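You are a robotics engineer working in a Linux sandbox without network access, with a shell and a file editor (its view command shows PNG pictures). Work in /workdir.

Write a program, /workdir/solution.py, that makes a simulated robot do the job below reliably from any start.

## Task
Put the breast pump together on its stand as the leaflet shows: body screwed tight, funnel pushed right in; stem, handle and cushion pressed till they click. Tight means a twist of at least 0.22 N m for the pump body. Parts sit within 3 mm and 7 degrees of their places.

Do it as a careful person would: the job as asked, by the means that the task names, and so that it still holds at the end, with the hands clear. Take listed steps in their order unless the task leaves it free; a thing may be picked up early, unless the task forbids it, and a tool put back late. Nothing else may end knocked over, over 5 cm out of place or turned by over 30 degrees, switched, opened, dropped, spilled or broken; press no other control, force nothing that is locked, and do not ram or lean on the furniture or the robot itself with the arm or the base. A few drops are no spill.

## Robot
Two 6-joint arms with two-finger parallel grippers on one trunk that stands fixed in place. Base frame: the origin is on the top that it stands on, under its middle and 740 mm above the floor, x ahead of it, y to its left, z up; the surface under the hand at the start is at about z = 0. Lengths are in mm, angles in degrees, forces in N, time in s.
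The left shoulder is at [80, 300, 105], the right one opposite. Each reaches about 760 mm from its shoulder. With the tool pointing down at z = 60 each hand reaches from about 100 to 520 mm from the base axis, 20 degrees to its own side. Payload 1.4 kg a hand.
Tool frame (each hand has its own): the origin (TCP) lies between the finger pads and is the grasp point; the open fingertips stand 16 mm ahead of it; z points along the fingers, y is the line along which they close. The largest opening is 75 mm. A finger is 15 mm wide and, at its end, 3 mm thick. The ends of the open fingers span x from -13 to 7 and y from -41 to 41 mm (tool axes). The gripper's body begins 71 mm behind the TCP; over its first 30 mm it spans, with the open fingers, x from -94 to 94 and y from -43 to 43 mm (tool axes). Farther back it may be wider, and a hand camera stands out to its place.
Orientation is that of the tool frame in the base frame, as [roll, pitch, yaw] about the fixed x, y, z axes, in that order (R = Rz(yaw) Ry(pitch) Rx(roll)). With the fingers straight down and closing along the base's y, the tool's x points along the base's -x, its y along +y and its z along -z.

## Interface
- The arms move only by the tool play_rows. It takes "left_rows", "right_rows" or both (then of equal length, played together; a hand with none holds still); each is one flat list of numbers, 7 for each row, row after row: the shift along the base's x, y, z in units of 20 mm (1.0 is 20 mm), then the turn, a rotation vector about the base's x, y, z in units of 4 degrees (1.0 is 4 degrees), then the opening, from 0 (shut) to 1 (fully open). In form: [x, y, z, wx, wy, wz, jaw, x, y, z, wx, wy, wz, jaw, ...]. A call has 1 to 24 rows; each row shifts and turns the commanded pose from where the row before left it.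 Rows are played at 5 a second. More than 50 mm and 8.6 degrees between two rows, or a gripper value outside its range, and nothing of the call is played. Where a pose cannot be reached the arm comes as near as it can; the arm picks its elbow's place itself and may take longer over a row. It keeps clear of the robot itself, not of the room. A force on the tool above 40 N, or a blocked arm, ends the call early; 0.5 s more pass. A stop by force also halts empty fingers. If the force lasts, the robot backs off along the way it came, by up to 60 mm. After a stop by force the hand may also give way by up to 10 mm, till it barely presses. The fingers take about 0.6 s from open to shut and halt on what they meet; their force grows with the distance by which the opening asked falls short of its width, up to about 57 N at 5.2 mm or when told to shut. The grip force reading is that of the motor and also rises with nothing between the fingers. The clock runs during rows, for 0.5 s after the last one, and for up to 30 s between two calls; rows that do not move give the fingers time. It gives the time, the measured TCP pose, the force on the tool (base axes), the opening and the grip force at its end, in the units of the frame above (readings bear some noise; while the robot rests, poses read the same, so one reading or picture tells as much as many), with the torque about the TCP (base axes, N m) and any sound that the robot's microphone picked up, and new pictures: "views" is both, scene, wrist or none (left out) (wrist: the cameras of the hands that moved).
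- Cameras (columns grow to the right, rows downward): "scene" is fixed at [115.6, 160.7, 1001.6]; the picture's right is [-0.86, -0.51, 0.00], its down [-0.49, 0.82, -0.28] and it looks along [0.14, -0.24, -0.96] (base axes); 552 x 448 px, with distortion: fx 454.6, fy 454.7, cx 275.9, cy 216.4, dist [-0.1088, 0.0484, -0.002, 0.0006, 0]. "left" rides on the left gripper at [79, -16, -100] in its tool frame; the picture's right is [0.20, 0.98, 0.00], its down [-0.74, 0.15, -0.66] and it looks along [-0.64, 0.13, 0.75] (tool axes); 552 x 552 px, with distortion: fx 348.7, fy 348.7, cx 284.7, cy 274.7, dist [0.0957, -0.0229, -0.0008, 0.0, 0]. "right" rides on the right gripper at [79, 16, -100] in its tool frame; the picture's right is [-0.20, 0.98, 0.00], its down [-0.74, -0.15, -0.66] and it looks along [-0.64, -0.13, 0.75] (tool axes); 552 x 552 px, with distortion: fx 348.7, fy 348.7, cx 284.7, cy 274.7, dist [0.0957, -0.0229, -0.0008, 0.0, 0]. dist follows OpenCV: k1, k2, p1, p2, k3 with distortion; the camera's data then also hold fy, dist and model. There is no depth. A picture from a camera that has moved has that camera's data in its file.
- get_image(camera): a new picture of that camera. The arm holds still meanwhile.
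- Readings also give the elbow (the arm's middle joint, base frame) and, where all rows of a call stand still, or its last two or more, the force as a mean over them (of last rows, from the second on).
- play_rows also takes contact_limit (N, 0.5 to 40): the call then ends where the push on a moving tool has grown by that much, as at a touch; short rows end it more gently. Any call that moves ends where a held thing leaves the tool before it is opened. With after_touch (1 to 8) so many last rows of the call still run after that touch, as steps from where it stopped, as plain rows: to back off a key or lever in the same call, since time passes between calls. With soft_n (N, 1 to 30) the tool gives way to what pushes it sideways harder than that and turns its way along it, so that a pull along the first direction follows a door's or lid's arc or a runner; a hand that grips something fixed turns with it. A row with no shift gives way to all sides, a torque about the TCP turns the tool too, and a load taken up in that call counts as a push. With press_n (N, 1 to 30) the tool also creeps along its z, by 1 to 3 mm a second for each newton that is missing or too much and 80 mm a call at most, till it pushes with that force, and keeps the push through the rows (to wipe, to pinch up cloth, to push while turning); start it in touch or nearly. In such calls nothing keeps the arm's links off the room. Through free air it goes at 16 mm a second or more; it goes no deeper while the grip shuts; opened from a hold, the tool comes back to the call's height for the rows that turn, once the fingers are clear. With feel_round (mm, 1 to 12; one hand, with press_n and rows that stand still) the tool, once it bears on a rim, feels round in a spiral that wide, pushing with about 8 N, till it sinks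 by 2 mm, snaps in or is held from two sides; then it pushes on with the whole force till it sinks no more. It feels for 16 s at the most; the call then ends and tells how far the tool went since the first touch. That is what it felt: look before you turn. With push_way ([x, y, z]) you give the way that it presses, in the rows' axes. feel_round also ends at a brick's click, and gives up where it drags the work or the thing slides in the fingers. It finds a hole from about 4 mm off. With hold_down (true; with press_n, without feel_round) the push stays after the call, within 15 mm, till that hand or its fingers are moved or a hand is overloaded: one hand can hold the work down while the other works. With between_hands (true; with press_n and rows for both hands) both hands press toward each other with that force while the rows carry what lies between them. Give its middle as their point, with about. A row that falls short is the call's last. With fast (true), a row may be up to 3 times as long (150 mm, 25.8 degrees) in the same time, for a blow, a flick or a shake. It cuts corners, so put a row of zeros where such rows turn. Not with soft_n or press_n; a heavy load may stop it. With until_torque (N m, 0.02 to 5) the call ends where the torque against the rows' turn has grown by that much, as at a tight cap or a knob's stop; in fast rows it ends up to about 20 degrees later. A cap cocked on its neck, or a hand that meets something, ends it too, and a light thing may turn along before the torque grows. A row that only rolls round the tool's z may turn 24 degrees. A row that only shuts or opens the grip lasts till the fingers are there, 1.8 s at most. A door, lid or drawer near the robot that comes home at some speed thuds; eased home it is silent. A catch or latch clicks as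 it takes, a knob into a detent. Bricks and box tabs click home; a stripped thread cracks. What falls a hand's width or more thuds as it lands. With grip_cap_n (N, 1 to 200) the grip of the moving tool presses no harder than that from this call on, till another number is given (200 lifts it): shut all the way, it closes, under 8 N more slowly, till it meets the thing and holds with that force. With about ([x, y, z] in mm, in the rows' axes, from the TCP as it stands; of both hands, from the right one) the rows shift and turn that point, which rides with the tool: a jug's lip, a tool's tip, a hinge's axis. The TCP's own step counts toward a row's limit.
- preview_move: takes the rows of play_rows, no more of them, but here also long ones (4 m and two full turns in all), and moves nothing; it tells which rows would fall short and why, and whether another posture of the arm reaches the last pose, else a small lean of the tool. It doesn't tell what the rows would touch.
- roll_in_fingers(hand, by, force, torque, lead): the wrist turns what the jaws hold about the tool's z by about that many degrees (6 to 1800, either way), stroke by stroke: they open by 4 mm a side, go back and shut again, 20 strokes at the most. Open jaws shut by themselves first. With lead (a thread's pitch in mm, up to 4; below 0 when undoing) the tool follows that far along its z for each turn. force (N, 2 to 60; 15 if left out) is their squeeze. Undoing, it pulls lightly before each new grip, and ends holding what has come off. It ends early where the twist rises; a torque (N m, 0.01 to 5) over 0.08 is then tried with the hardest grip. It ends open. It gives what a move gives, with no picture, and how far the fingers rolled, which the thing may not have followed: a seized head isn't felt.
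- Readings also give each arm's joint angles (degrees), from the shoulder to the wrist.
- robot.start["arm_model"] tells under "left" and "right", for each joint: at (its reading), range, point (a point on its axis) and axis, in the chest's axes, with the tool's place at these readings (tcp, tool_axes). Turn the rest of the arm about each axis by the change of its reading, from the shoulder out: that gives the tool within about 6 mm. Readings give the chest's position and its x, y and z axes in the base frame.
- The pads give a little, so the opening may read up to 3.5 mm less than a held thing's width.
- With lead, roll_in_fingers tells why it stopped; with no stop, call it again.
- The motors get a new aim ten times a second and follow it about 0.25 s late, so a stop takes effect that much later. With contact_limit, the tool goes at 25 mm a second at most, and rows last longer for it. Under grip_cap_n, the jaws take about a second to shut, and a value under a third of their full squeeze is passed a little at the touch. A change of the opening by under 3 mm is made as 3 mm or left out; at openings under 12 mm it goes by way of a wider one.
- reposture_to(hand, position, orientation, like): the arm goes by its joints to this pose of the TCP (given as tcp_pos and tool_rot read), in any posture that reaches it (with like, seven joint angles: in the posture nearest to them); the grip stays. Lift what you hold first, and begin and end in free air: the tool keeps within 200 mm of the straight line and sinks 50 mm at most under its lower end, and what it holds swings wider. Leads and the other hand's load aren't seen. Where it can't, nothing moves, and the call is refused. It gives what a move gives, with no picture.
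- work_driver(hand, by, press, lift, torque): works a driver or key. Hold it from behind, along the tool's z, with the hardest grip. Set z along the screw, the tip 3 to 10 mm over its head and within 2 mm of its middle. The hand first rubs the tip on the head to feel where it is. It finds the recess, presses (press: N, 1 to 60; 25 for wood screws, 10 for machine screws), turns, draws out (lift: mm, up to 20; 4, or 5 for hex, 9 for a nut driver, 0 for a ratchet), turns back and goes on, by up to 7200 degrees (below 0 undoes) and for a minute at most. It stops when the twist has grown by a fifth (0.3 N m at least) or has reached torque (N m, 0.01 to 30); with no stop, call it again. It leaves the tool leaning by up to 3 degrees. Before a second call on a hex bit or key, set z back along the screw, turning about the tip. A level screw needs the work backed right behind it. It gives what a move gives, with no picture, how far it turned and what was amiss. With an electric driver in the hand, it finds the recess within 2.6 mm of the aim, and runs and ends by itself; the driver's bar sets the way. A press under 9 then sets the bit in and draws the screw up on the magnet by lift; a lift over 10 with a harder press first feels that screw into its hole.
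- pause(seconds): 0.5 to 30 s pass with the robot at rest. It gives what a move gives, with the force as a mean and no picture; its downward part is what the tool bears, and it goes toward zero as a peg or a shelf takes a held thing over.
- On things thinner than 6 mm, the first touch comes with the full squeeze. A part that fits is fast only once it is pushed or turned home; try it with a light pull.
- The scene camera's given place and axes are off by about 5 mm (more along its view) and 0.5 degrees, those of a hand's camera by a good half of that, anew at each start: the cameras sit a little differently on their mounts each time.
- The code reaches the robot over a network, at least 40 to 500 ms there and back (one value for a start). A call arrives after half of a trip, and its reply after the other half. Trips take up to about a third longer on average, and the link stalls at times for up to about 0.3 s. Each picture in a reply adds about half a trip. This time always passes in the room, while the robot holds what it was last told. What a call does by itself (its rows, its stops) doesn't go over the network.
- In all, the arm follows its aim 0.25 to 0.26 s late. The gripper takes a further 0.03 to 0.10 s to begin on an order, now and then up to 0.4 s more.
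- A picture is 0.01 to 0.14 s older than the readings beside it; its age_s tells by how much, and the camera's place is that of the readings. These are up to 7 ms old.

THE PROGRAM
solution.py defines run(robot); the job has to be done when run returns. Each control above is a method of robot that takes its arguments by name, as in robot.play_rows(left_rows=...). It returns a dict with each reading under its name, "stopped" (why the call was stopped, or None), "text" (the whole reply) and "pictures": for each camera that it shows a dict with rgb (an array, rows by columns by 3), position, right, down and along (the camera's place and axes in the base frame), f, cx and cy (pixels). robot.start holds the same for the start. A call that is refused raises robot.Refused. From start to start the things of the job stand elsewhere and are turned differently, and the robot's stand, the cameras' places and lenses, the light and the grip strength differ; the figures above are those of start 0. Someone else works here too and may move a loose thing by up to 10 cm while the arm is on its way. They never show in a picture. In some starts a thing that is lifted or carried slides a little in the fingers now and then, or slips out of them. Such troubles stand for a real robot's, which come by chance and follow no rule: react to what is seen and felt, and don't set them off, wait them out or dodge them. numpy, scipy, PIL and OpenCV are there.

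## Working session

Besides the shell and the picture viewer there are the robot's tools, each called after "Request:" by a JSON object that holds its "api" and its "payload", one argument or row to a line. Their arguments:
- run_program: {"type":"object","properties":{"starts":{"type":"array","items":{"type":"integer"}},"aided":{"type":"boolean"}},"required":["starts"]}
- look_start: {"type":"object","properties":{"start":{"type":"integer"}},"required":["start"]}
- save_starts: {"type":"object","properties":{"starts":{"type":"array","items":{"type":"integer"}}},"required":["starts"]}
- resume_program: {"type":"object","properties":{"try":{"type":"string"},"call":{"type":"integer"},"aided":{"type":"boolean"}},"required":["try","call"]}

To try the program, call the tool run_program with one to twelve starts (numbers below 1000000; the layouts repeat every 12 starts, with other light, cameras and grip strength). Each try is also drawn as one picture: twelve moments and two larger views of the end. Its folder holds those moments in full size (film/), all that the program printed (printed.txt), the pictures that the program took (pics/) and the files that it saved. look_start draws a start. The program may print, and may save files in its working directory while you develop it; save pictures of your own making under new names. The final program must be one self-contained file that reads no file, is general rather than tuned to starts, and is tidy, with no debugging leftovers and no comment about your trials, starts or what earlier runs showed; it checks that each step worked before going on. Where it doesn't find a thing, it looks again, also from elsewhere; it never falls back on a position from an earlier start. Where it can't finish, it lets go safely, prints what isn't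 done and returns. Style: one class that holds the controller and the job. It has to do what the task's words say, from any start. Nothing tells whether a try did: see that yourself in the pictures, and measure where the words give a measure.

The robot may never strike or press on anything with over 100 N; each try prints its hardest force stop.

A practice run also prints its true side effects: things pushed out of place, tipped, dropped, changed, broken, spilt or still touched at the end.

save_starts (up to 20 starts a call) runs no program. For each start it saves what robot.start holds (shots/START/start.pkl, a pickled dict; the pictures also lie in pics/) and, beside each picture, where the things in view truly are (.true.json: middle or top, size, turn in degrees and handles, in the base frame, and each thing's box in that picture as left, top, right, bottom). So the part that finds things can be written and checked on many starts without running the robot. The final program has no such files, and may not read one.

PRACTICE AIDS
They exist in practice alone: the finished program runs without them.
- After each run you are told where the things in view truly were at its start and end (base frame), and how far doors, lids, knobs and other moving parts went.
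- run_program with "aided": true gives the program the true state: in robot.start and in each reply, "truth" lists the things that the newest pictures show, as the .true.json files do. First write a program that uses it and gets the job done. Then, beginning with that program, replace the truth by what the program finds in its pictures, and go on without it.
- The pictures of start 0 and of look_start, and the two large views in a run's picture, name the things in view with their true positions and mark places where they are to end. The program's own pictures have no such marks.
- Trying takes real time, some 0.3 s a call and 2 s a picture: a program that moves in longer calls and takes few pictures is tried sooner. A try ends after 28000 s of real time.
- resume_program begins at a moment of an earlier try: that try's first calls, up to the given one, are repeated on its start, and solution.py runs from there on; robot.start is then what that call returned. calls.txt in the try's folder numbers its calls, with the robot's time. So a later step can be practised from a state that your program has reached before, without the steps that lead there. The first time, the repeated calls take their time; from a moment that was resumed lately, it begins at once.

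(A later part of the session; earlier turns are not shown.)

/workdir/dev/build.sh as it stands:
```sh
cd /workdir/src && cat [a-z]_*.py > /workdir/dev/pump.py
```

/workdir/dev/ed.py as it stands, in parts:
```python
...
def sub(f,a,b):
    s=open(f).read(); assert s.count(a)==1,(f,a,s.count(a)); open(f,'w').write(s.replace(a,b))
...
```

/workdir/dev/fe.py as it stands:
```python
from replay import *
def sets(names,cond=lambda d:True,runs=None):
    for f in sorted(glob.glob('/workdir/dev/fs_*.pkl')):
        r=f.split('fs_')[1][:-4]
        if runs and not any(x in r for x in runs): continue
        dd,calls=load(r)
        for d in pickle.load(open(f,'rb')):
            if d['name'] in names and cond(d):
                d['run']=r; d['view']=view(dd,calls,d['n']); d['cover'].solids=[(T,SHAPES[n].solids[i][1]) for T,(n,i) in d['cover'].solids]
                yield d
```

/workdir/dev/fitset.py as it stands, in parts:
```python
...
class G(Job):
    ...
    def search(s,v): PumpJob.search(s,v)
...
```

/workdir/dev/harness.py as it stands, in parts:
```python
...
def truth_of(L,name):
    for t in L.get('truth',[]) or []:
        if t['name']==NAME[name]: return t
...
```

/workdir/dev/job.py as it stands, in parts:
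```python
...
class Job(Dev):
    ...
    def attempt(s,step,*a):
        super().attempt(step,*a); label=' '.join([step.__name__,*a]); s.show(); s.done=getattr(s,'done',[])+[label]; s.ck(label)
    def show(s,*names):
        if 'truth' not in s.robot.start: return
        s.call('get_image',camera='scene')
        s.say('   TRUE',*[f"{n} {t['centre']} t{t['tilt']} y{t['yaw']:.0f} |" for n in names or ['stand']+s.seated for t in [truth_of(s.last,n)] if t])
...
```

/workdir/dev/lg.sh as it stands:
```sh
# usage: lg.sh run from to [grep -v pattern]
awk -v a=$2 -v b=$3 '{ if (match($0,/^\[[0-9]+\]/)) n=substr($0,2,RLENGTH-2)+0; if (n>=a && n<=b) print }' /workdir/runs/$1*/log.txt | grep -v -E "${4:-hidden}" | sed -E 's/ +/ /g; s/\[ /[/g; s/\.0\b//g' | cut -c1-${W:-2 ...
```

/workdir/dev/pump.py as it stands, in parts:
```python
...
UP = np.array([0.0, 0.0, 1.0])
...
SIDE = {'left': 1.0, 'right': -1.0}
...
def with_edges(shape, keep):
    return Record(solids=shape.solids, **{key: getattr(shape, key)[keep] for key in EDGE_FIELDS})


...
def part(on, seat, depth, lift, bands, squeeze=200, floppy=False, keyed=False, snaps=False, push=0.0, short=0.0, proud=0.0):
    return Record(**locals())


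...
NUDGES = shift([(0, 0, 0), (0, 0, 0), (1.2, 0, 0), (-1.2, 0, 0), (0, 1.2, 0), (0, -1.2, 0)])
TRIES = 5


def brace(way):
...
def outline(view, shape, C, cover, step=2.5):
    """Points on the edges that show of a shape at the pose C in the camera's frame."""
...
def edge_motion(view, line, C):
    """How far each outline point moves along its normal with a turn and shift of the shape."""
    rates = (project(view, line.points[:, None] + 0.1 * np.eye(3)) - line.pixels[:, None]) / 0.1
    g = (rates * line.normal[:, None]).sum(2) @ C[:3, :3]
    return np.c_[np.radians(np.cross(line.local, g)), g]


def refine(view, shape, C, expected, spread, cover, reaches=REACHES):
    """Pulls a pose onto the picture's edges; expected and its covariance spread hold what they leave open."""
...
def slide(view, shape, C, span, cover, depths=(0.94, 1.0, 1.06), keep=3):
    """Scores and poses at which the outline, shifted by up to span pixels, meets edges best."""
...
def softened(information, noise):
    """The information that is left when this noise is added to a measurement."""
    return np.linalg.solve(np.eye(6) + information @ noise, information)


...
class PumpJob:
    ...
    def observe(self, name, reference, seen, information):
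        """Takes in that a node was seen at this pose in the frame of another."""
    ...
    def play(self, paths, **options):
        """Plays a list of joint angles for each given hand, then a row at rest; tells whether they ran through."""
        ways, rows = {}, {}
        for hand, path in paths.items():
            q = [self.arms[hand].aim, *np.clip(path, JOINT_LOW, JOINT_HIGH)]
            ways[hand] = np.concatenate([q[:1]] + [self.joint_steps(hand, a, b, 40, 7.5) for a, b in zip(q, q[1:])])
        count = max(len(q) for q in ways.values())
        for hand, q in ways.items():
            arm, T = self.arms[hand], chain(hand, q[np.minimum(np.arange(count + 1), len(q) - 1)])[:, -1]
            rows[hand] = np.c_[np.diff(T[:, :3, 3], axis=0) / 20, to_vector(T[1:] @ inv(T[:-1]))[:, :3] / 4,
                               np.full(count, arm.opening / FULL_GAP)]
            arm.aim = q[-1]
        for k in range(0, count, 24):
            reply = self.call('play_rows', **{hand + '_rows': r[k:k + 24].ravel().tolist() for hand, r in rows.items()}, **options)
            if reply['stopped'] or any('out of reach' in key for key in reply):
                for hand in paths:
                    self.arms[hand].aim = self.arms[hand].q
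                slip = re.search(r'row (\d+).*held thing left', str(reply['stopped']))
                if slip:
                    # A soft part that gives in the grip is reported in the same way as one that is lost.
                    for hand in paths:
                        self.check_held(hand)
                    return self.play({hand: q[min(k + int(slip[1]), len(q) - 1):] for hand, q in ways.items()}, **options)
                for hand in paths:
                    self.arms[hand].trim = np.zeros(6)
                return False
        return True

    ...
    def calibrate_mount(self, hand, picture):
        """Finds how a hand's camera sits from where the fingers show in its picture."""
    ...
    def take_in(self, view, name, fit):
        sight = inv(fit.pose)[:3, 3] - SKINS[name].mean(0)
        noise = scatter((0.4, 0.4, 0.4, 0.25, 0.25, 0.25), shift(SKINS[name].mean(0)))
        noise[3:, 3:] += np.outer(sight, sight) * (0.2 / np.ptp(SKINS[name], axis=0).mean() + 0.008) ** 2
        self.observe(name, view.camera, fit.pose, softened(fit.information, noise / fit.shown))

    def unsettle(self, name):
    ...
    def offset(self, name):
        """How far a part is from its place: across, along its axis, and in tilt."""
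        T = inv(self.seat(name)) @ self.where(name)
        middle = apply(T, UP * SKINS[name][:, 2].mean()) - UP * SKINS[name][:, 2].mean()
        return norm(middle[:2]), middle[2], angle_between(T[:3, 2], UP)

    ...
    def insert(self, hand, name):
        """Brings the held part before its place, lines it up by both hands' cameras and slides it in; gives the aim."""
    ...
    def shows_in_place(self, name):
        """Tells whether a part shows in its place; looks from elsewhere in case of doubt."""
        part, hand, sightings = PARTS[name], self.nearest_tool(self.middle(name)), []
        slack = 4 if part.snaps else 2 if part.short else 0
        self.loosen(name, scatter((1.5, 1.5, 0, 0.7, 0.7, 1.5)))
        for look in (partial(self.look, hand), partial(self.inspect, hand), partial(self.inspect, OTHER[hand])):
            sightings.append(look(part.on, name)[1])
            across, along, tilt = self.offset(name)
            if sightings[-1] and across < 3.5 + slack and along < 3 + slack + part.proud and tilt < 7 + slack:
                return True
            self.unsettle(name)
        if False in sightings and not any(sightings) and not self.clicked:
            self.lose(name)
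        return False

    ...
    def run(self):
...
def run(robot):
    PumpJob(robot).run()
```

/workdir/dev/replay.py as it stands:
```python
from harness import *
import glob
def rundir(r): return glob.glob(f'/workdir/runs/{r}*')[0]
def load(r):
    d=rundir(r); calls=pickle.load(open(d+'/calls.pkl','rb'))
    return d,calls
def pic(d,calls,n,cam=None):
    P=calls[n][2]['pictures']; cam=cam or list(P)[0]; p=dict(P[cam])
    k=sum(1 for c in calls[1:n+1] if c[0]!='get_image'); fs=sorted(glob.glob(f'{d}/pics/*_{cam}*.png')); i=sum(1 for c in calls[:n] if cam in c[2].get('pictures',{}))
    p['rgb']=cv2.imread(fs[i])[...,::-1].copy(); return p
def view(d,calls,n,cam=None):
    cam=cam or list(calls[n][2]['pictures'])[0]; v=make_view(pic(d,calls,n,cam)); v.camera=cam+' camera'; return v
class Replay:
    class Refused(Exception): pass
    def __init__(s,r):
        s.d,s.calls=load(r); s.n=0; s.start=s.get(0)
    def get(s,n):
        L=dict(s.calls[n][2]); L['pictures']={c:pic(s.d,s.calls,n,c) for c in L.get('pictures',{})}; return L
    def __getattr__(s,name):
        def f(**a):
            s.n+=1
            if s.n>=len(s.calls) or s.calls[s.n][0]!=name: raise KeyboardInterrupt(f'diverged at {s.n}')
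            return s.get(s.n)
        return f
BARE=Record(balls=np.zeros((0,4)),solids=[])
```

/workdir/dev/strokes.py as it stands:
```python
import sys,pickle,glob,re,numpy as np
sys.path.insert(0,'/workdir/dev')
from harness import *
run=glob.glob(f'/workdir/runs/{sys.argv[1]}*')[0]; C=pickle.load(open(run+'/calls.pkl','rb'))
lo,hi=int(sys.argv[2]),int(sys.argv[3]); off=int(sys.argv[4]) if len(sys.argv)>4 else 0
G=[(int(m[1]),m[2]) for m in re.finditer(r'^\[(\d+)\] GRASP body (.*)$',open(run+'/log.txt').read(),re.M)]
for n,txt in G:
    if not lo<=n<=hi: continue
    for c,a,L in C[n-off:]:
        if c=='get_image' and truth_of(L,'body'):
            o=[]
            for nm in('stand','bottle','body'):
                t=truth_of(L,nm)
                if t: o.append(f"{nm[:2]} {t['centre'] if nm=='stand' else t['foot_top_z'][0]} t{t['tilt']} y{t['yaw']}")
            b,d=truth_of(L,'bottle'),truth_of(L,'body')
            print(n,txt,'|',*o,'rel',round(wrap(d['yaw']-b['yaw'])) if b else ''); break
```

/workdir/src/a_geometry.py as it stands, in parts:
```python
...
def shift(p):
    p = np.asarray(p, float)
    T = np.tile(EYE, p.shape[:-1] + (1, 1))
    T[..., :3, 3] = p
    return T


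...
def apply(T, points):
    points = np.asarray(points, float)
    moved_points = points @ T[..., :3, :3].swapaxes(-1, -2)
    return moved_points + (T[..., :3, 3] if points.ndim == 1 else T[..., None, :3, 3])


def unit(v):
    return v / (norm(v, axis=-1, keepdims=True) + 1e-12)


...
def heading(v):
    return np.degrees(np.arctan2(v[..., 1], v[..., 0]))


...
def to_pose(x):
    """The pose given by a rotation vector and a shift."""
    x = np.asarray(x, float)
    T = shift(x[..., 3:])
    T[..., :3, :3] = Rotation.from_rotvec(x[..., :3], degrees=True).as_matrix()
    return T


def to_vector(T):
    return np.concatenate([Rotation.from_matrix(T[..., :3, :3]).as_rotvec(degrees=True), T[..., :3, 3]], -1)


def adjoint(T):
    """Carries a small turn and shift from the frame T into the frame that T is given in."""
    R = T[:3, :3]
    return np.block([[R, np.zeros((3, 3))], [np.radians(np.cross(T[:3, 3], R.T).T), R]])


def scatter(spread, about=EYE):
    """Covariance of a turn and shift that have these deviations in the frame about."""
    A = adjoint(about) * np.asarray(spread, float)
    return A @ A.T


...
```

```bash
cd /workdir; cat >> dev/fe.py <<'X'
def fit(view,shape,C,spread,cover):
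    line = outline(view, shape, C, cover, step=4)
    if line.shown < 0.3 or line.weight.sum() < 8: return None
    motion = edge_motion(view, line, C)
    blur = np.sqrt(np.percentile((motion @ spread * motion).sum(1), 90))
    poses = [C] + [T for _, T in (slide(view, shape, C, 3 * blur + 3, cover) if blur > 1.5 else ())]
    for variance, axis in zip(*map(np.transpose, np.linalg.eigh(spread[:2, :2]))):
        if variance > 7 ** 2:
            poses += [C @ to_pose(k * spread[:, :2] @ axis / np.sqrt(variance)) for k in (-2.6, -1.3, 1.3, 2.6)]
    firmness = np.linalg.inv(spread + scatter((0.5,) * 6))
    fits = [refine(view, shape, T, C, 4 * spread + scatter((1.5, 1.5, 1.5, 1, 1, 1)), cover) for T in poses]
    for f in fits:
        miss = to_vector(inv(C) @ f.pose); f.surprise = miss @ firmness @ miss
    return max(fits, key=lambda f: f.quality * min(1, f.shown / line.shown + 0.2) - 0.002 * min(f.surprise, 50))
X
cat > /tmp/b1.py <<'X'
import sys; sys.path.insert(0,'/workdir/dev')
from fe import *
S=SHAPES['bottle']; z=np.maximum(S.a[:,2],S.b[:,2]); zl=np.minimum(S.a[:,2],S.b[:,2]); ring=z==zl
V={'old':S,'noring':with_edges(S,~(ring&(z>80.5)&(z<82))),'notop':with_edges(S,~(ring&(z>80.5)))}
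res={k:[] for k in V}
for d in sets(['bottle'],lambda d:'bottle' in d['seated'] and d['truth'] and d['truth']['tilt']<.6):
    W=d['cam']@d['C']; U=shift(W[:3,3])@rz(heading(W[:3,0])); U=U@rz(heading((inv(U)@d['cam'])[:3,3])); A=adjoint(inv(U)@W); C=inv(d['cam'])@U
    eye=inv(U)@d['cam']; elev=np.degrees(np.arctan2(eye[2,3]-81,norm(eye[:2,3])))
    if elev>12: continue
    for k,sh in V.items():
        f=fit(d['view'],sh,C,A@d['spread']@A.T+scatter((2,2,0,.5,.5,0)),d['cover'])
        x=to_vector(inv(C)@f.pose); res[k].append((100*f.quality,x[0],x[1],*apply(inv(C)@f.pose,90*UP)-90*UP,f.surprise))
for k in V:
    print(k,'q tiltlat tilttoward top_toward top_lat top_z sur'); print(np.percentile(res[k],[0,5,50,95,100],axis=0))
X
python3 /tmp/b1.py
```

```text
old q tiltlat tilttoward top_toward top_lat top_z sur
[[43.3 -1.5 -5.5 -9.  -2.9 -1.3  0. ]
 [45.5 -1.2 -4.5 -6.8 -1.6 -0.9  0.2]
 [58.1 -0.4 -0.8 -2.   0.5 -0.1  1.7]
 [74.   1.   0.4 -0.3  1.8  1.8 14.4]
 [78.8  1.1  0.8  0.8  2.3  3.3 18.3]]
noring q tiltlat tilttoward top_toward top_lat top_z sur
[[40.7 -1.7 -5.3 -9.9 -2.9 -1.4  0.2]
 [45.8 -1.3 -3.4 -7.2 -1.5 -0.9  0.4]
 [58.  -0.5 -1.1 -2.7  0.6 -0.1  1.7]
 [81.7  1.   0.2 -0.2  1.9  0.6  5.9]
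 [86.6  1.2  1.3  0.2  2.5  1.7 10.1]]
notop q tiltlat tilttoward top_toward top_lat top_z sur
[[40.7 -1.7 -5.2 -9.9 -2.9 -1.2  0.1]
 [42.7 -1.5 -3.6 -7.3 -1.5 -0.6  0.3]
 [56.5 -0.5 -1.2 -2.8  0.6 -0.1  1.6]
 [80.1  1.   0.4 -0.   1.9  0.5  5.7]
 [86.6  1.1  1.3  0.2  2.4  1.5  9.3]]
```

```bash
cd /workdir; cat dev/ed.py; python3 - <<'X'
import sys; sys.path.insert(0,'dev')
from ed import *
sub(e,"""        self.observe(name, view.camera, fit.pose, softened(fit.information, noise / fit.shown))
""","""        if name == 'bottle':
            # From the side, the clear plastic hardly shows how it leans toward the camera.
            tipping = np.cross(UP, unit(sight))
            noise[:3, :3] += np.outer(tipping, tipping) * (7 * norm(tipping) ** 4) ** 2
        self.observe(name, view.camera, fit.pose, softened(fit.information, noise / fit.shown))
""")
sub(g,"""        slack = 4 if part.snaps else 2 if part.short else 0
""","""        slack = 4 if part.snaps else 2 if part.short else 0
        bounds = np.array([3.5, 3 + part.proud, 7]) + slack + np.multiply(part.on == 'bottle', ROCKING)
""")
sub(g,"""            across, along, tilt = self.offset(name)
            if sightings[-1] and across < 3.5 + slack and along < 3 + slack + part.proud and tilt < 7 + slack:
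""","""            if sightings[-1] and (self.offset(name) < bounds).all():
""")
sub(c,"""TRIES = 5
""","""TRIES = 5
ROCKING = (8, 0, 3)  # how far across, along and in tilt the bottle's top may be from where it was last seen
""")
X
sh dev/build.sh; W=150 sh dev/lg.sh 058_start90 425 450 'hidden|find'
```

```text
c,d,e,f,g=['/workdir/src/'+x for x in('c_things.py','d_pictures.py','e_core.py','f_search.py','g_job.py')]
def sub(f,a,b):
    s=open(f).read(); assert s.count(a)==1,(f,a,s.count(a)); open(f,'w').write(s.replace(a,b))
def span(f,a,b,new):
    s=open(f).read(); i=s.index(a); j=s.index(b,i+1) if b else len(s); open(f,'w').write(s[:i]+new+s[j:])
[426] left body q0.64 s0.50 sur3 [-0.2 -0.6 0.4 1.9 0.1 0.3] d221 r0.8 e[-4.6 1.8 -1.7] t0
[426] left funnel q0.45 s0.89 sur5 [-0.9 -0.5 -0.1 -2.1 -1.2 1.8] d175 r-2.9 e[-1.8 0.7 -0.9] t55
[426] left funnel q0.47 s0.89 sur2 [-1.3 -0.3 -0.4 -2.8 -2. 2.2] d175 r-3.6 e[-1.8 0.7 -0.9] t55
[426] left funnel q0.47 s0.89 sur0 [-1.4 -0.3 -0.2 -2.8 -2.1 2.3] d175 r-3.7 e[-1.8 0.7 -0.9] t55
[426] PLACE funnel [True] [1.7 -0.5 0.8] true [283, 247, 164] z[111, 217] t55 y14 err [-3. 0.9 -1.4] t54.8 y14
[427] TRUE stand [308, 202, 12] t0 y-32 | bottle [308, 202, 53] t0 y18 | body [303, 211, 136] t0 y-60 | stem [308, 202, 201] t0 y-41 | handle [319, 18
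[427] CHECKPOINT mount funnel cpu 74
[428] scene stand q0.64 s0.64 sur0 [-0.1 -0.1 0. -0.2 -0.4 0.1] d1517 r-0.1 e[-6.2 0.7 -1.6] t0
[428] scene grey tray q0.61 s0.62 sur0 [0. 0. 0.1 0.1 0.1 0.1] d1523 r-0.1 e[-3.8 1.5 -1. ] t0
[428] scene blue tray q0.62 s0.90 sur1 [0. -0. -0. 0.7 -0.7 0.1] d1538 r-0.1 e[-8.1 1.2 0.9] t0
[433] left cushion q0.77 s0.93 sur11 [-0.3 -0. -0.3 -2.4 -1.1 3.7] d203 r-4.4 e[-8.3 1.9 0.5] t0
[433] GRASP cushion left cost 1.9 lean 14 
[435] left cushion q0.76 s0.93 sur8 [-0.3 0.4 0.2 -1.5 -1.1 2.8] d171 r-3.3 e[-8.2 2.1 1.1] t0
[438] left cushion q0.77 s0.93 sur3 [-0.2 -0. -0.3 -1.2 -1.1 1.1] d147 r-1.9 e[-8.2 2.2 1.4] t0
[440] gap 54
[442] left cushion q0.65 s0.91 sur1 [0.9 -2. -0.2 2.7 1.5 -4.1] d146 r4.6 e[-8.2 2.3 3.7] t1
[444] left cushion q0.71 s0.91 sur8 [-1. 1.8 0.6 -2.5 -1.9 2.4] d150 r-3.5 e[-6.6 0.2 0.3] t2
[449] TROUBLE the cushion cannot be brought to its place in this grip [('mount', 1913), ('put_in', 1872), ('insert', 1585)]
```

```bash
cd /workdir; cat > /tmp/r1.py <<'X'
import sys; sys.path.insert(0,'/workdir/dev')
from job import *
from replay import Replay
class G(Job):
    def ck(s,*a): pass
for r in sys.argv[1:]:
    os.makedirs('/tmp/fs'+r,exist_ok=True); os.chdir('/tmp/fs'+r)
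    R=Replay(r); s=G(R)
    try:
        for h in SIDE: s.calibrate_mount(h,R.start['pictures'][h])
        for n in ('bottle','valve','body'): s.attempt(s.mount,n)
    except KeyboardInterrupt as e: print(r,e)
X
(python3 /tmp/r1.py 058_start80 058_start85 & python3 /tmp/r1.py 058_start88 058_start91; wait); for r in 80 85 88 91; do grep -E " in (valve|body)|PLACE (valve|body)" /tmp/fs058_start$r/log.txt | cut -c1-100; echo; done
```

```text
058_start80 diverged at 23
058_start85 diverged at 33
058_start88 diverged at 65
058_start91 diverged at 84



[56] in valve 16 [ 0.3 16.6  0.2] F [ 0.9 -0.7  1.3] gap 11.8
[57] in valve 0.0 [ 0.6 -0.   0.2] F [ 0.7 -0.5  2.2] gap 11.8
[60] PLACE valve [True] [ 0.7 -0.7  0.3] true [265.0, 184.0, 96.0] z[77.0, 114.0] t0 y119 err [ 0.2 
```

```bash
cd /workdir; cat > dev/r1.py <<'X'
# tolerant replay: r1.py LASTSTEP run...
import sys; sys.path.insert(0,'/workdir/dev')
from job import *
from replay import Replay
class G(Job):
    def ck(s,*a): pass
    def call(s,control,**a):
        R=s.robot
        if control=='get_image':
            while R.calls[R.n+1][0]!='get_image': super().call('play_rows')
        elif R.calls[R.n+1][0]=='get_image': return dict(stopped=None)
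        return super().call(control,**a)
for r in sys.argv[2:]:
    os.makedirs('/tmp/fs'+r,exist_ok=True); os.chdir('/tmp/fs'+r)
    R=Replay(r); s=G(R)
    try:
        for h in SIDE: s.calibrate_mount(h,R.start['pictures'][h])
        for n in ('bottle','valve','body')[:int(sys.argv[1])]: s.attempt(s.mount,n)
    except (KeyboardInterrupt,Exception) as e: print(r,repr(e))
X
(timeout 100 python3 dev/r1.py 2 058_start80 & timeout 200 python3 dev/r1.py 3 058_start88 058_start91 058_start85; wait); for r in 80 85 88 91; do grep -E " in (valve|body)|PLACE (valve|body)" /tmp/fs058_start$r/log.txt | cut -c1-100 | head -6; echo; done
```

```text
trouble: the left arm cannot reach that far
trouble: the valve cannot be brought to its place in this grip
trouble: the valve is not where it was
058_start80 KeyError('scene')
[66] in valve 16 [ 0.3 14.1  0.6] F [ 2.1 -4.4  1.4] gap 11.1
[67] in valve 0.0 [12.8  5.   7.8] F [ 2.6 -1.6  8.9] gap 11.1
[88] in valve 16 [10.7 20.7  3.9] F [-4.   6.2 -1.1] gap 11.1

[66] in valve 16 [ 1.  14.6  0.3] F [-4.8  5.  -3.8] gap 11.3
[67] in valve 0.0 [ 1.2 -0.5  0.5] F [ 1.3 -2.9  0.4] gap 11.2
[70] PLACE valve [True] [ 1.3 -1.2  0.2] true [341.0, -37.0, 96.0] z[77.0, 114.0] t0 y123 err [-1.3 
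[102] in body 6 [0.2 5.9 0.2] F [ 1.8 -3.   2.9] gap 47.9
[105] PLACE body [True] [0.2 6.  0.9] true [343.0, -27.0, 142.0] z[95.0, 189.0] t0 y-106 err [-2.5  

[71] in valve 16 [ 1.7 16.1  0.3] F [ 1.4 -1.3  0.1] gap 11.6
[72] in valve 0.0 [ 0.9 -0.2  0.2] F [ 0.6 -1.4  2.8] gap 11.6
[75] PLACE valve [True] [ 0.6 -0.3  0.6] true [298.0, 153.0, 96.0] z[77.0, 114.0] t0 y10 err [-0.8 -
[106] in body 6 [0.7 4.9 0.3] F [ 1.4 -0.4  3.1] gap 48.5
[109] PLACE body [True] [0.5 5.3 0.2] true [308.0, 156.0, 142.0] z[95.0, 189.0] t0 y-160 err [ 0.4 -

[56] in valve 16 [ 0.3 16.6  0.2] F [ 0.9 -0.7  1.3] gap 11.8
[57] in valve 0.0 [ 0.6 -0.   0.2] F [ 0.7 -0.5  2.2] gap 11.8
[60] PLACE valve [True] [ 0.7 -0.7  0.3] true [265.0, 184.0, 96.0] z[77.0, 114.0] t0 y119 err [ 0.2 
[89] in body 6 [0.6 4.9 0.4] F [0.9 0.5 0.3] gap 48.6
[92] PLACE body [True] [0.3 4.9 0.5] true [275.0, 187.0, 142.0] z[95.0, 189.0] t0 y-160 err [ 1.1  0
```

```bash
cd /workdir; grep -l "got away" runs/*/log.txt | while read f; do echo "$f: $(grep 'got away' $f | sed -E "s/\('([a-z_]+)', [0-9]+\)/\1/g" | cut -c1-120 | head -2 | tr '\n' ' ')"; done | cut -c1-260; echo; grep -c "held thing left" runs/*/log.txt | grep -v ":0" | tr '\n' ' '; W=170 sh dev/lg.sh 052_start68 328 350 'hidden|find'; grep -E "^ *34[0-5]" runs/052_start68/calls.txt | cut -c1-200
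```

```text
runs/040_start47/log.txt: [466] TROUBLE the cushion has got away [mount, pick, move, follow, play, lose] 
runs/043_start47/log.txt: [463] TROUBLE the cushion has got away [put_in, pick, feel_for, check_held, lose] 
runs/045_start57/log.txt: [432] TROUBLE the cushion has got away [mount, put_in, pick, feel_for, check_held, lose] 
runs/045_start58/log.txt: [482] TROUBLE the cushion has got away [mount, put_in, pick, feel_for, check_held, lose] [497] TROUBLE the cushion has got away [mount, put_in, pick, feel_for, check_held, lose] 
runs/045_start59/log.txt: [451] TROUBLE the cushion has got away [mount, put_in, pick, feel_for, check_held, lose] [471] TROUBLE the cushion has got away [mount, put_in, pick, feel_for, check_held, lose] 
runs/045_start62/log.txt: [419] TROUBLE the cushion has got away [mount, put_in, pick, feel_for, check_held, lose] [433] TROUBLE the cushion has got away [mount, put_in, pick, feel_for, check_held, lose] 
runs/045_start63/log.txt: [463] TROUBLE the cushion has got away [mount, put_in, pick, feel_for, check_held, lose] 
runs/045_start67/log.txt: [472] TROUBLE the handle has got away [mount, is_home, lose] 
runs/046_start62/log.txt: [418] TROUBLE the cushion has got away [put_in, pick, check_held, lose] [438] TROUBLE the cushion has got away [put_in, pick, check_held, lose] 
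runs/052_start68/log.txt: [343] TROUBLE the handle has got away [mount, put_in, insert, travel, play, check_held, lose] 
runs/052_start76/log.txt: [457] TROUBLE the cushion has got away [mount, put_in, let_go, lose] 
runs/056_start77/log.txt: [470] TROUBLE the cushion has got away []     raise Trouble(f'the {name} has got away') 

runs/027_start6/log.txt:1 runs/028_start6/log.txt:1 runs/039_start47/log.txt:1 runs/040_start47/log.txt:3 runs/043_start47/log.txt:2 runs/045_start57/log.txt:1 runs/045_start58/log.txt:2 runs/045_start59/log.txt:4 runs/045_start62/log.txt:3 runs/045_start63/log.txt:1 runs/045_start66/log.txt:1 runs/046_start62/log.txt:4 runs/052_start68/log.txt:1 [328] TRUE stand [305, -34, 12] t0 y101 | bottle [305, -34, 53] t0 y-152 | body [299, -42, 136] t0 y55 | diaphragm [305, -34, 182] t0 y113 | stem [305, -34, 201] t0 y-42 
[328] CHECKPOINT mount stem cpu 42
[329] scene stand q0.62 s0.41 sur0 [0. -0. -0. 0.4 0.8 -0. ] d1054 r0.1 e[-2.4 -1.4 0.6] t0
[329] scene grey tray q0.66 s0.52 sur1 [0.3 -0.2 -0.1 0.6 0.7 -0.9] d1080 r0.9 e[-1.7 -1.6 -0.8] t0
[329] scene blue tray q0.60 s0.34 sur0 [0. 0.1 0.5 -0.4 0.2 -0.7] d1147 r0.6 e[-3.3 -3.3 -0.3] t0
[332] right handle q0.60 s0.91 sur2 [-0.6 0.5 2.1 -2.6 0. -1.2] d197 r1.3 e[-3.8 -3.8 -0.3] t0
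[332] GRASP handle right cost 1.6 lean 28 
[334] right handle q0.68 s0.87 sur7 [-1.5 -0. -1. -1.2 0.6 -0.9] d176 r-0.4 e[-2.9 -1.2 -1.1] t0
[336] right handle q0.70 s0.90 sur3 [-0.8 -0.7 -0.2 -0.4 0.1 0.3] d157 r-0.6 e[-2.4 -1.1 -2.1] t0
[340] gap 48.8
[342] right handle q0.61 s0.91 sur1 [-0.7 -1.2 -0.1 0.4 0. 0.7] d155 r-0.1 e[-1.3 -2. -2.8] t0
[343] ! play_rows stopped in row 4 (right hand): the held thing left the tool; the commanded pose is now the measured one ['stopped in row 4 (right hand): the held thing 
[343] TROUBLE the handle has got away [('mount', 1897), ('put_in', 1860), ('insert', 1575), ('travel', 1046), ('play', 900), ('check_held', 910), ('lose', 920)]
[345] scene stand q0.67 s0.61 sur0 [0. -0. -0. 0.4 0.7 0.1] d1053 r-0.1 e[-2.2 -1.2 0.7] t0
[345] scene grey tray q0.65 s1.00 sur1 [0.4 -0.3 -0.2 0.7 0.3 -0.7] d1079 r0.6 e[-1.7 -1.5 -0.7] t0
[345] scene blue tray q0.58 s0.99 sur0 [0.3 0.2 -0. -0.2 0.1 -0.5] d1146 r0.4 e[-1.7 -2.4 -1. ] t0
[345] scene stand q0.67 s0.61 sur0 [0. -0. -0. 0.4 0.7 0.1] d1053 r-0.1 e[-2.2 -1.2 0.7] t0
[345] scene grey tray q0.65 s1.00 sur1 [0.4 -0.3 -0.2 0.7 0.3 -0.6] d1079 r0.5 e[-1.8 -1.5 -0.7] t0
[345] scene blue tray q0.58 s0.99 sur0 [0.3 0.1 -0. -0.2 0. -0.2] d1147 r0.1 e[-1.7 -2.3 -1. ] t0
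[347] right blue tray q0.50 s0.41 sur14 [-0.1 -0.3 0.6 0.4 -2.2 -3.5] d315 r1.4 e[-1.7 -2.3 -1. ] t0
[348] scene stand q0.67 s0.61 sur0 [0. -0. -0. 0.1 0.3 0.1] d1054 r-0.1 e[-2.2 -0.6 0.8] t0
[348] scene grey tray q0.65 s1.00 sur1 [0.4 -0.3 -0.2 0.3 0. 0.1] d1080 r-0.2 e[-1.8 -1.5 -0.6] t0
[348] scene blue tray q0.55 s0.80 sur0 [0.3 0.1 -0.2 -0. 0.1 0.2] d1147 r-0.2 e[-2.5 -2.1 -1.2] t0
340 523.6 s play_rows
341 525.4 s play_rows
342 525.4 s get_image
343 527.9 s play_rows
344 530.9 s play_rows
345 530.9 s get_image
```

```bash
cd /workdir; cat > dev/tw.py <<'X'
import sys,re; sys.path.insert(0,'/workdir/dev')
from replay import *
for d in sorted(glob.glob(f'/workdir/runs/{sys.argv[1]}*')):
    calls=pickle.load(open(d+'/calls.pkl','rb'))
    for m in re.finditer(r'\[(\d+)\] STROKE (\w+) (-?\d+) twist (\S+) at (\d+)',open(d+'/log.txt').read()):
        n,h,k=int(m[1]),m[2],int(m[5]); o=OTHER[h]; L=[calls[i][2] for i in range(n-2-k,n-1)]
        R=lambda l,h:Rotation.from_euler('xyz',l[h+'_tool_rot'],degrees=True)
        print(d[-2:],h[0],'turn',' '.join(f"{(R(l,h)*R(L[0],h).inv()).as_rotvec(degrees=True)[2]*-1:.1f}" for l in L[1:]))
        print('     Ta',' '.join(f"{100*l[h+'_wrist_torque'][2]:.0f}" for l in L))
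        print('     Th',' '.join(f"{-100*l[o+'_wrist_torque'][2]:.0f}" for l in L))
X
python3 dev/tw.py 058
```

```text
80 r turn -0.1 0.3 0.5 1.0 2.6 3.3 4.5 5.6 6.5 7.9 8.7 10.0 10.9 12.0 12.8 14.2 14.8 15.2 15.9
     Ta 1 19 26 39 38 41 43 39 38 36 31 37 28 20 29 25 27 31 43 52
     Th -0 13 25 24 32 28 29 29 27 27 20 21 17 15 19 13 16 17 30 37
81 r turn 0.3 0.8 1.3 2.1 3.0
     Ta -5 14 19 27 30 32
     Th -2 11 16 30 27 35
82 l turn 0.2 0.8 1.8 2.5 3.3 4.3 5.4 6.4 7.7 8.5 9.8 11.1 11.9 13.2 14.4 15.2 16.4 17.0 17.6
     Ta 7 15 28 37 34 29 25 31 30 32 27 26 27 24 21 8 10 16 21 28
     Th 4 9 17 27 24 23 28 20 20 23 21 18 16 14 14 2 6 9 18 23
82 l turn 0.1 0.3 0.7 1.5 2.9 3.6
     Ta -1 14 33 38 36 42 40
     Th 2 9 18 28 27 28 34
83 l turn 0.1 0.3 1.0 2.0 3.0 4.1 4.9 6.2 7.1 8.6 9.2 10.7 11.8 12.8 13.6 14.0 15.4 16.3 16.7
     Ta 7 13 27 33 38 38 32 30 32 30 30 29 30 18 9 23 31 23 32 31
     Th 4 11 15 21 26 24 30 20 23 25 24 31 16 15 12 18 23 12 26 25
83 l turn 0.2 1.2 2.1 3.3 4.1 5.3 6.0 7.1 7.8 8.4 9.6
     Ta -2 11 14 17 19 9 17 13 14 27 31 42
     Th -3 6 7 5 1 5 2 9 13 20 26 35
84 r turn 0.3 0.8 1.5 2.3
     Ta 0 23 31 36 42
     Th 2 17 26 29 37
85 l turn 0.2 1.1 1.5 2.3 3.0 3.9 4.7 5.6
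     Ta 0 10 21 21 29 35 33 38 41
     Th 1 7 14 15 17 27 25 29 34
86 r turn -0.0 0.4 1.4 2.5 3.3 4.6 5.4 6.4 7.3 8.0 9.5 10.2 11.7 12.7 13.9 14.8 15.4 15.9 16.5
     Ta 0 16 28 25 25 26 23 27 27 27 27 26 22 15 15 17 17 24 36 43
     Th 4 10 17 18 22 17 14 18 15 26 20 19 16 10 7 9 10 24 26 33
86 l turn 0.0 0.3 0.7
     Ta 1 16 27 46
     Th -1 10 22 31
87 l turn 0.2 0.7 1.6 2.5 3.0 3.8 4.5 5.6 6.6 7.4
     Ta -3 10 21 23 29 33 39 39 34 34 43
     Th 2 4 13 13 15 20 22 25 23 27 32
88 l turn 0.4 0.9 1.9 2.6 3.3 4.2 4.9 5.8
     Ta -2 12 18 18 24 25 27 33 45
     Th -9 6 9 11 16 20 31 22 35
89 l turn 0.1 0.4 0.6
     Ta 0 19 23 44
     Th -1 16 21 36
90 l turn 0.1 0.3 0.5 1.1
     Ta 2 22 37 39 46
     Th 3 14 22 29 36
91 l turn 0.4 1.0 1.8 2.9 3.8 4.7 5.7 6.2 7.4 8.0 9.1 9.6 10.0
     Ta 14 17 25 21 32 29 23 24 26 31 39 33 45 56
     Th 8 14 13 8 14 19 14 19 20 24 24 23 32 42
```

```bash
cd /workdir; cat > dev/thr.py <<'X'
import sys,re; sys.path.insert(0,'/workdir/dev')
from replay import *
for d in sorted(glob.glob(f'/workdir/runs/{sys.argv[1]}*')):
    calls=pickle.load(open(d+'/calls.pkl','rb')); log=open(d+'/log.txt').read()
    m=re.search(r'\[(\d+)\] CHECKPOINT mount body',log); e=re.search(r'\[(\d+)\] CHECKPOINT screw',log)
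    if not(m and e): continue
    out=[]; base=None; marks={int(x[1]):x[2] for x in re.finditer(r'\[(\d+)\] STROKE (.*)',log)}
    for i in range(int(m[1]),len(calls)):
        a,b=truth_of(calls[i][2],'body'),truth_of(calls[i][2],'bottle')
        if i in marks and 'twist' in marks[i]: out.append('T')
        if a and b:
            r=a['yaw']-b['yaw']; base=r if base is None else base; v=f"{(base-r)%360:.1f}"
            if not out or out[-1]!=v: out.append(v)
    print(d[-2:],' '.join(out[-14:]))
X
python3 dev/thr.py 058; python3 dev/thr.py 052; grep -rn "squeeze\|grip_cap" dev/exp.py dev/k*.py dev/m*.py dev/strokes.py 2>/dev/null | cut -c1-160 | head
```

```text
80 71.0 72.0 T 72.0 71.0 72.0 71.0 72.0 71.0 72.0 71.0 72.0 71.0 72.0
81 73.0 74.0 73.0 74.0 73.0 74.0 73.0 74.0 73.0 74.0 73.0 74.0 73.0 74.0
82 72.0 71.0 72.0 71.0 72.0 71.0 72.0 71.0 72.0 71.0 72.0 71.0 72.0 71.0
83 72.0 71.0 72.0 71.0 72.0 71.0 72.0 71.0 72.0 71.0 72.0 71.0 72.0 71.0
84 74.0 73.0 74.0 73.0 74.0 73.0 74.0 73.0 74.0 73.0 74.0 73.0 74.0 73.0
85 74.0 73.0 74.0 73.0 72.0 73.0 72.0 73.0 72.0 73.0 72.0 73.0 72.0 73.0
86 71.0 72.0 T 72.0 T 72.0 71.0 72.0 71.0 72.0 71.0 72.0 71.0 72.0
87 9.0 72.0 73.0 72.0 73.0 72.0 T 72.0 73.0 72.0 73.0 72.0 73.0 72.0
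88 70.0 71.0 70.0 71.0 70.0 71.0 70.0 71.0 70.0 71.0 70.0 71.0 70.0 71.0
89 T 71.0 72.0 71.0 72.0 71.0 72.0 71.0 70.0 71.0 70.0 71.0 70.0 71.0
90 68.0 67.0 68.0 67.0 68.0 67.0 68.0 67.0 68.0 67.0 68.0 67.0 68.0 67.0
91 73.0 72.0 73.0 72.0 73.0 72.0 T 72.0 73.0 72.0 73.0 72.0 73.0 72.0
68 352.0 10.0 11.0 118.0 136.0 137.0 246.0 274.0 273.0 17.0 44.0 75.0 T 75.0
69 14.0 42.0 74.0 73.0 74.0 T 74.0 73.0 74.0 73.0 74.0 73.0 74.0 73.0
70 338.0 339.0 73.0 T 73.0 72.0 73.0 72.0 73.0 72.0 73.0 72.0 73.0 72.0
71 336.0 337.0 64.0 68.0 69.0 68.0 T 68.0 67.0 68.0 67.0 68.0 69.0 68.0
72 33.0 34.0 70.0 69.0 70.0 69.0 70.0 69.0 70.0 69.0 T 69.0 70.0 69.0
74 6.0 75.0 74.0 75.0 74.0 75.0 74.0 T 74.0 75.0 74.0 75.0 74.0 75.0
75 72.0 71.0 72.0 71.0 72.0 71.0 72.0 71.0 72.0 71.0 72.0 71.0 72.0 71.0
76 69.0 68.0 69.0 68.0 69.0 68.0 T 68.0 69.0 68.0 69.0 68.0 69.0 68.0
77 72.0 73.0 72.0 73.0 72.0 73.0 72.0 73.0 72.0 73.0 72.0 73.0 72.0 73.0
78 331.0 332.0 69.0 71.0 70.0 T 70.0 71.0 70.0 71.0 70.0 71.0 70.0 71.0
```

```bash
cd /workdir; for f in src/[a-g]_*.py; do awk -v f=$(basename $f | cut -c1) 'length>120{print f":"NR": "$0}' $f; done | wc -l;  for f in src/[a-g]_*.py; do awk -v f=$(basename $f | cut -c1) 'length>120{print f":"NR": "$0}' $f; done; python3 -m pyflakes dev/pump.py; python3 -m black --version
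```

```text
50
b:22:     field = (cv2.distanceTransform(1 - mask, cv2.DIST_L2, 0) - cv2.distanceTransform(mask, cv2.DIST_L2, 0)) / FIELD_SCALE
b:61:     return Record(a=apply(T, shape.a), b=apply(T, shape.b), n1=unit(shape.n1 @ back), n2=unit(shape.n2 @ back), sharp=shape.sharp,
b:83:     sections = [[(x, gap / 2 + pad_flare(z) + y, z) for x in (front, back) for y in (0, thick)] for z, front, back, thick in FINGER]
c:27:     'stand': above(lathe([(0, 0), (46, 0), (46, 2.5), (44.5, 6.2), (31.6, 11.1), (29.2, 24), (26.4, 24), (26.4, 4.2), (0, 4.2)]), 1),
c:28:     'bottle': lathe([(0, 0), (21.5, 0), (25, 2.9), (25, 69.6), (23, 81), (15.9, 81.4), (15.9, 96), (13.4, 96), (13.4, 80), (0, 80)]),
c:32:     'body': union(lathe([(0, 16), (17.2, 16), (17.2, 0), (21.6, 0), (21.6, 13.4), (13.5, 28.6), (13.5, 63.9), (24.8, 76.1),
c:36:     'diaphragm': lathe([(0, 0), (13.5, 0), (16.9, 4), (16.9, 16.5), (20.5, 16.5), (20.5, 18.5), (6.4, 18.5), (6.4, 28.8),
c:40:     'handle': union(lathe([(21.8, 0), (24.5, 0), (24.5, 10.7), (22.3, 16.6), (19.5, 19.8), (12.4, 21.8), (9.9, 21.8), (9.9, 19),
c:44:     'funnel': lathe([(8.2, 0), (10.7, 0), (10.7, 25.5), (13.2, 25.5), (13.2, 47.6), (29.8, 67.1), (29.8, 70), (26.8, 70),
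c:58:     return Record(pose=pose, yaws=np.array(yaws), odds=1 if turned is EYE else 0.92, spread=(tilt, tilt, 10, 15, 15, 1 + tilt / 4))
c:67: ATTITUDES['valve'] = [[attitude('valve')] + [attitude('valve', ry(tilt), yaws=range(0, 360, 30), tilt=10) for tilt in (30, 62, 132)]]
c:78: TINTS = {'stand': (0.15, 0.31), 'handle': (0.15, 0.31), 'valve': (0.09, -0.56), 'diaphragm': (-0.22, 0), 'cushion': (0.28, 0.04),
c:82: def part(on, seat, depth, lift, bands, squeeze=200, floppy=False, keyed=False, snaps=False, push=0.0, short=0.0, proud=0.0):
c:98:     'cushion': part('funnel', rise(49.5), 13, 20, [(29.5, 19.5, 10, 0, 13)], squeeze=9, floppy=True, snaps=True, short=6),
c:116:                 d = distance(SHAPES[name].solids, apply(rise(height * (height > 0 or name == 'body')) @ T, balls[:, :3]).reshape(-1, 3))
c:119:                 rows.append((T, np.where(room > 0, ((lean - best) / 25) ** 2 if best is not None else 0, np.inf), [2 * radius], [opening]))
d:17:                   centre=np.array([picture['cx'], picture['cy']]), lens=np.array(picture.get('dist', np.zeros(5)), float))
d:185:             match = np.clip(4 * along / norm(TINTS[name]) - 1, 0, 1) * np.exp(-(across / (0.04 + 0.3 * np.abs(along))) ** 2)
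d:187:             match = np.clip((view.tint.sum(2) + 0.095) / 0.04, 0, 1) * np.clip((0.2 - norm(view.tint, axis=2)) / 0.05, 0, 1)
d:193:     """Those of the places, spaced apart, round which the picture has a thing's colour; W leads into the camera's frame."""
d:197:     pixels = project(view, points)[:, None] + np.r_[0.4 * ring, ring, 2.6 * ring] * radius * view.focal[0] / points[:, None, 2:]
e:28:             arm = self.arms[hand] = Record(at=slice(9 * k, 9 * k + 9), error=np.zeros(9), trim=np.zeros(6), opening=FULL_GAP,
e:35:         turned = Rotation.from_matrix(np.array([scene['right'], scene['down'], scene['along']]).T).as_rotvec(degrees=True)
e:157:             reply = self.call('play_rows', **{hand + '_rows': r[k:k + 24].ravel().tolist() for hand, r in rows.items()}, **options)
e:166:                     return self.play({hand: q[min(k + int(slip[1]), len(q) - 1):] for hand, q in ways.items()}, **options)
e:234:         return np.concatenate([apply(T, balls[:, :3]) for T, balls in groups], -2), np.concatenate([b[:, 3] for _, b in groups])
e:261:             near = np.flatnonzero((np.abs(points - theirs.mean(0)) < np.abs(theirs - theirs.mean(0)).max(0) + 110).all(1))
e:275:                 if (leeway(q) < min(leeway(ends).min(), 2)).any() or (self.clearance(hand, q, laden=True) < wanted).any():
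e:319:         """Takes up the measured pose where a free arm is far from its aim, as the robot may cut a move short unannounced."""
e:357:             self.observe(hand, hand + ' camera', fit.pose, softened(fit.information, scatter((0.1, 0.1, 0.1, 0.3, 0.3, 0.3))))
e:405:             self.loosen(name, scatter((3, 3, 0, 0.5, 0.5, 0.5) if name in ('bottle', 'funnel') else (1, 1, 4, 0.5, 0.5, 1)))
e:413:         """Updates a thing from a picture: True where it was seen, False where it is missing, None where it is hidden."""
e:423:                 if wider and wider.surprise < 25 and wider.quality > max(SURE_FIT, fit.quality + (0.1 if fit.surprise < 25 else -0.03)):
f:26:         return fit.quality * min(1, inside / 0.6) * min(1, 1.2 - outside * (name in TINTS)) * min(1, 0.6 + 0.5 * fit.shown)
f:34:         fit = refine(view, SHAPES[name], C, C, 4 * J @ plan.cov @ J.T + scatter((1,) * 6), plan.cover(view, name), reaches)
f:73:                 same = name in self.met and angle_between((local @ rz(angle))[:3, 0], self.nodes[name].local[:3, 0]) < 45
f:74:                 options.append((sum(max(merit - 0.3, 0) for merit in merits) + 0.5 * same * (turned.merit > 0.4), turned))
f:100:         """The fit of a thing anywhere in a picture, but for the places that a closer look has ruled out; None if there is none."""
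g:8:         T = shift(point) @ aimed(bearing + swing, tilt) @ shift(-apply(camera_mount(hand), np.outer(far * reach, sight)))
g:16:         cost += 2 * hidden(self.solids([n for n in self.things() if distance(self.solids([n]), point[None])[0] > 25]), point, eyes)
g:43:         """Cost of holding a part at these poses with these grips, pushing with a force, and of the way out; inf if impossible."""
g:62:         return Record(cost=cost[k], hand=hand, pose=grips.pose[k], width=grips.width[k[0], 0], opening=grips.opening[k[0], 0])
g:87:             options.append(self.cheapest(hand, GRIPS[name], take + (give if PARTS[name].keyed else give.min(1, keepdims=True))))
g:273:             done = self.follow(hand, self.tool_for(hand, name, aim, np.linspace(height, goal, int((height - goal) / 2) + 2)[1:]))
g:389:         cost += grips.cost + halfway + (abs(wanted) - reach) / 7 + norm(self.where(hand)[:3, 3] - self.middle('body')) / 100
g:425:                 cost = cost + plan.rate_grips(holder, 'bottle', self.where('bottle'), SIDE_HOLD, 12 * UP, np.isfinite(cost)) / 2
g:432:                     plan.arms[holder].q, plan.arms[holder].gap = self.solve(holder, self.where('bottle') @ hold.pose), hold.width
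g:476:             grip = min((self.cheapest(h, grips, self.rate_taking(h, name)) for h in SIDE), key=lambda option: option.cost)
g:507:         taking = {name: {hand: self.rate_taking(hand, name) for hand in SIDE} for name in ('handle', 'funnel', 'cushion')}
g:582:         """Frees the hands of all but a part that is well held, draws them back from what is near, and folds the arms up."""
python3.13: No module named pyflakes
python3.13: No module named black
```

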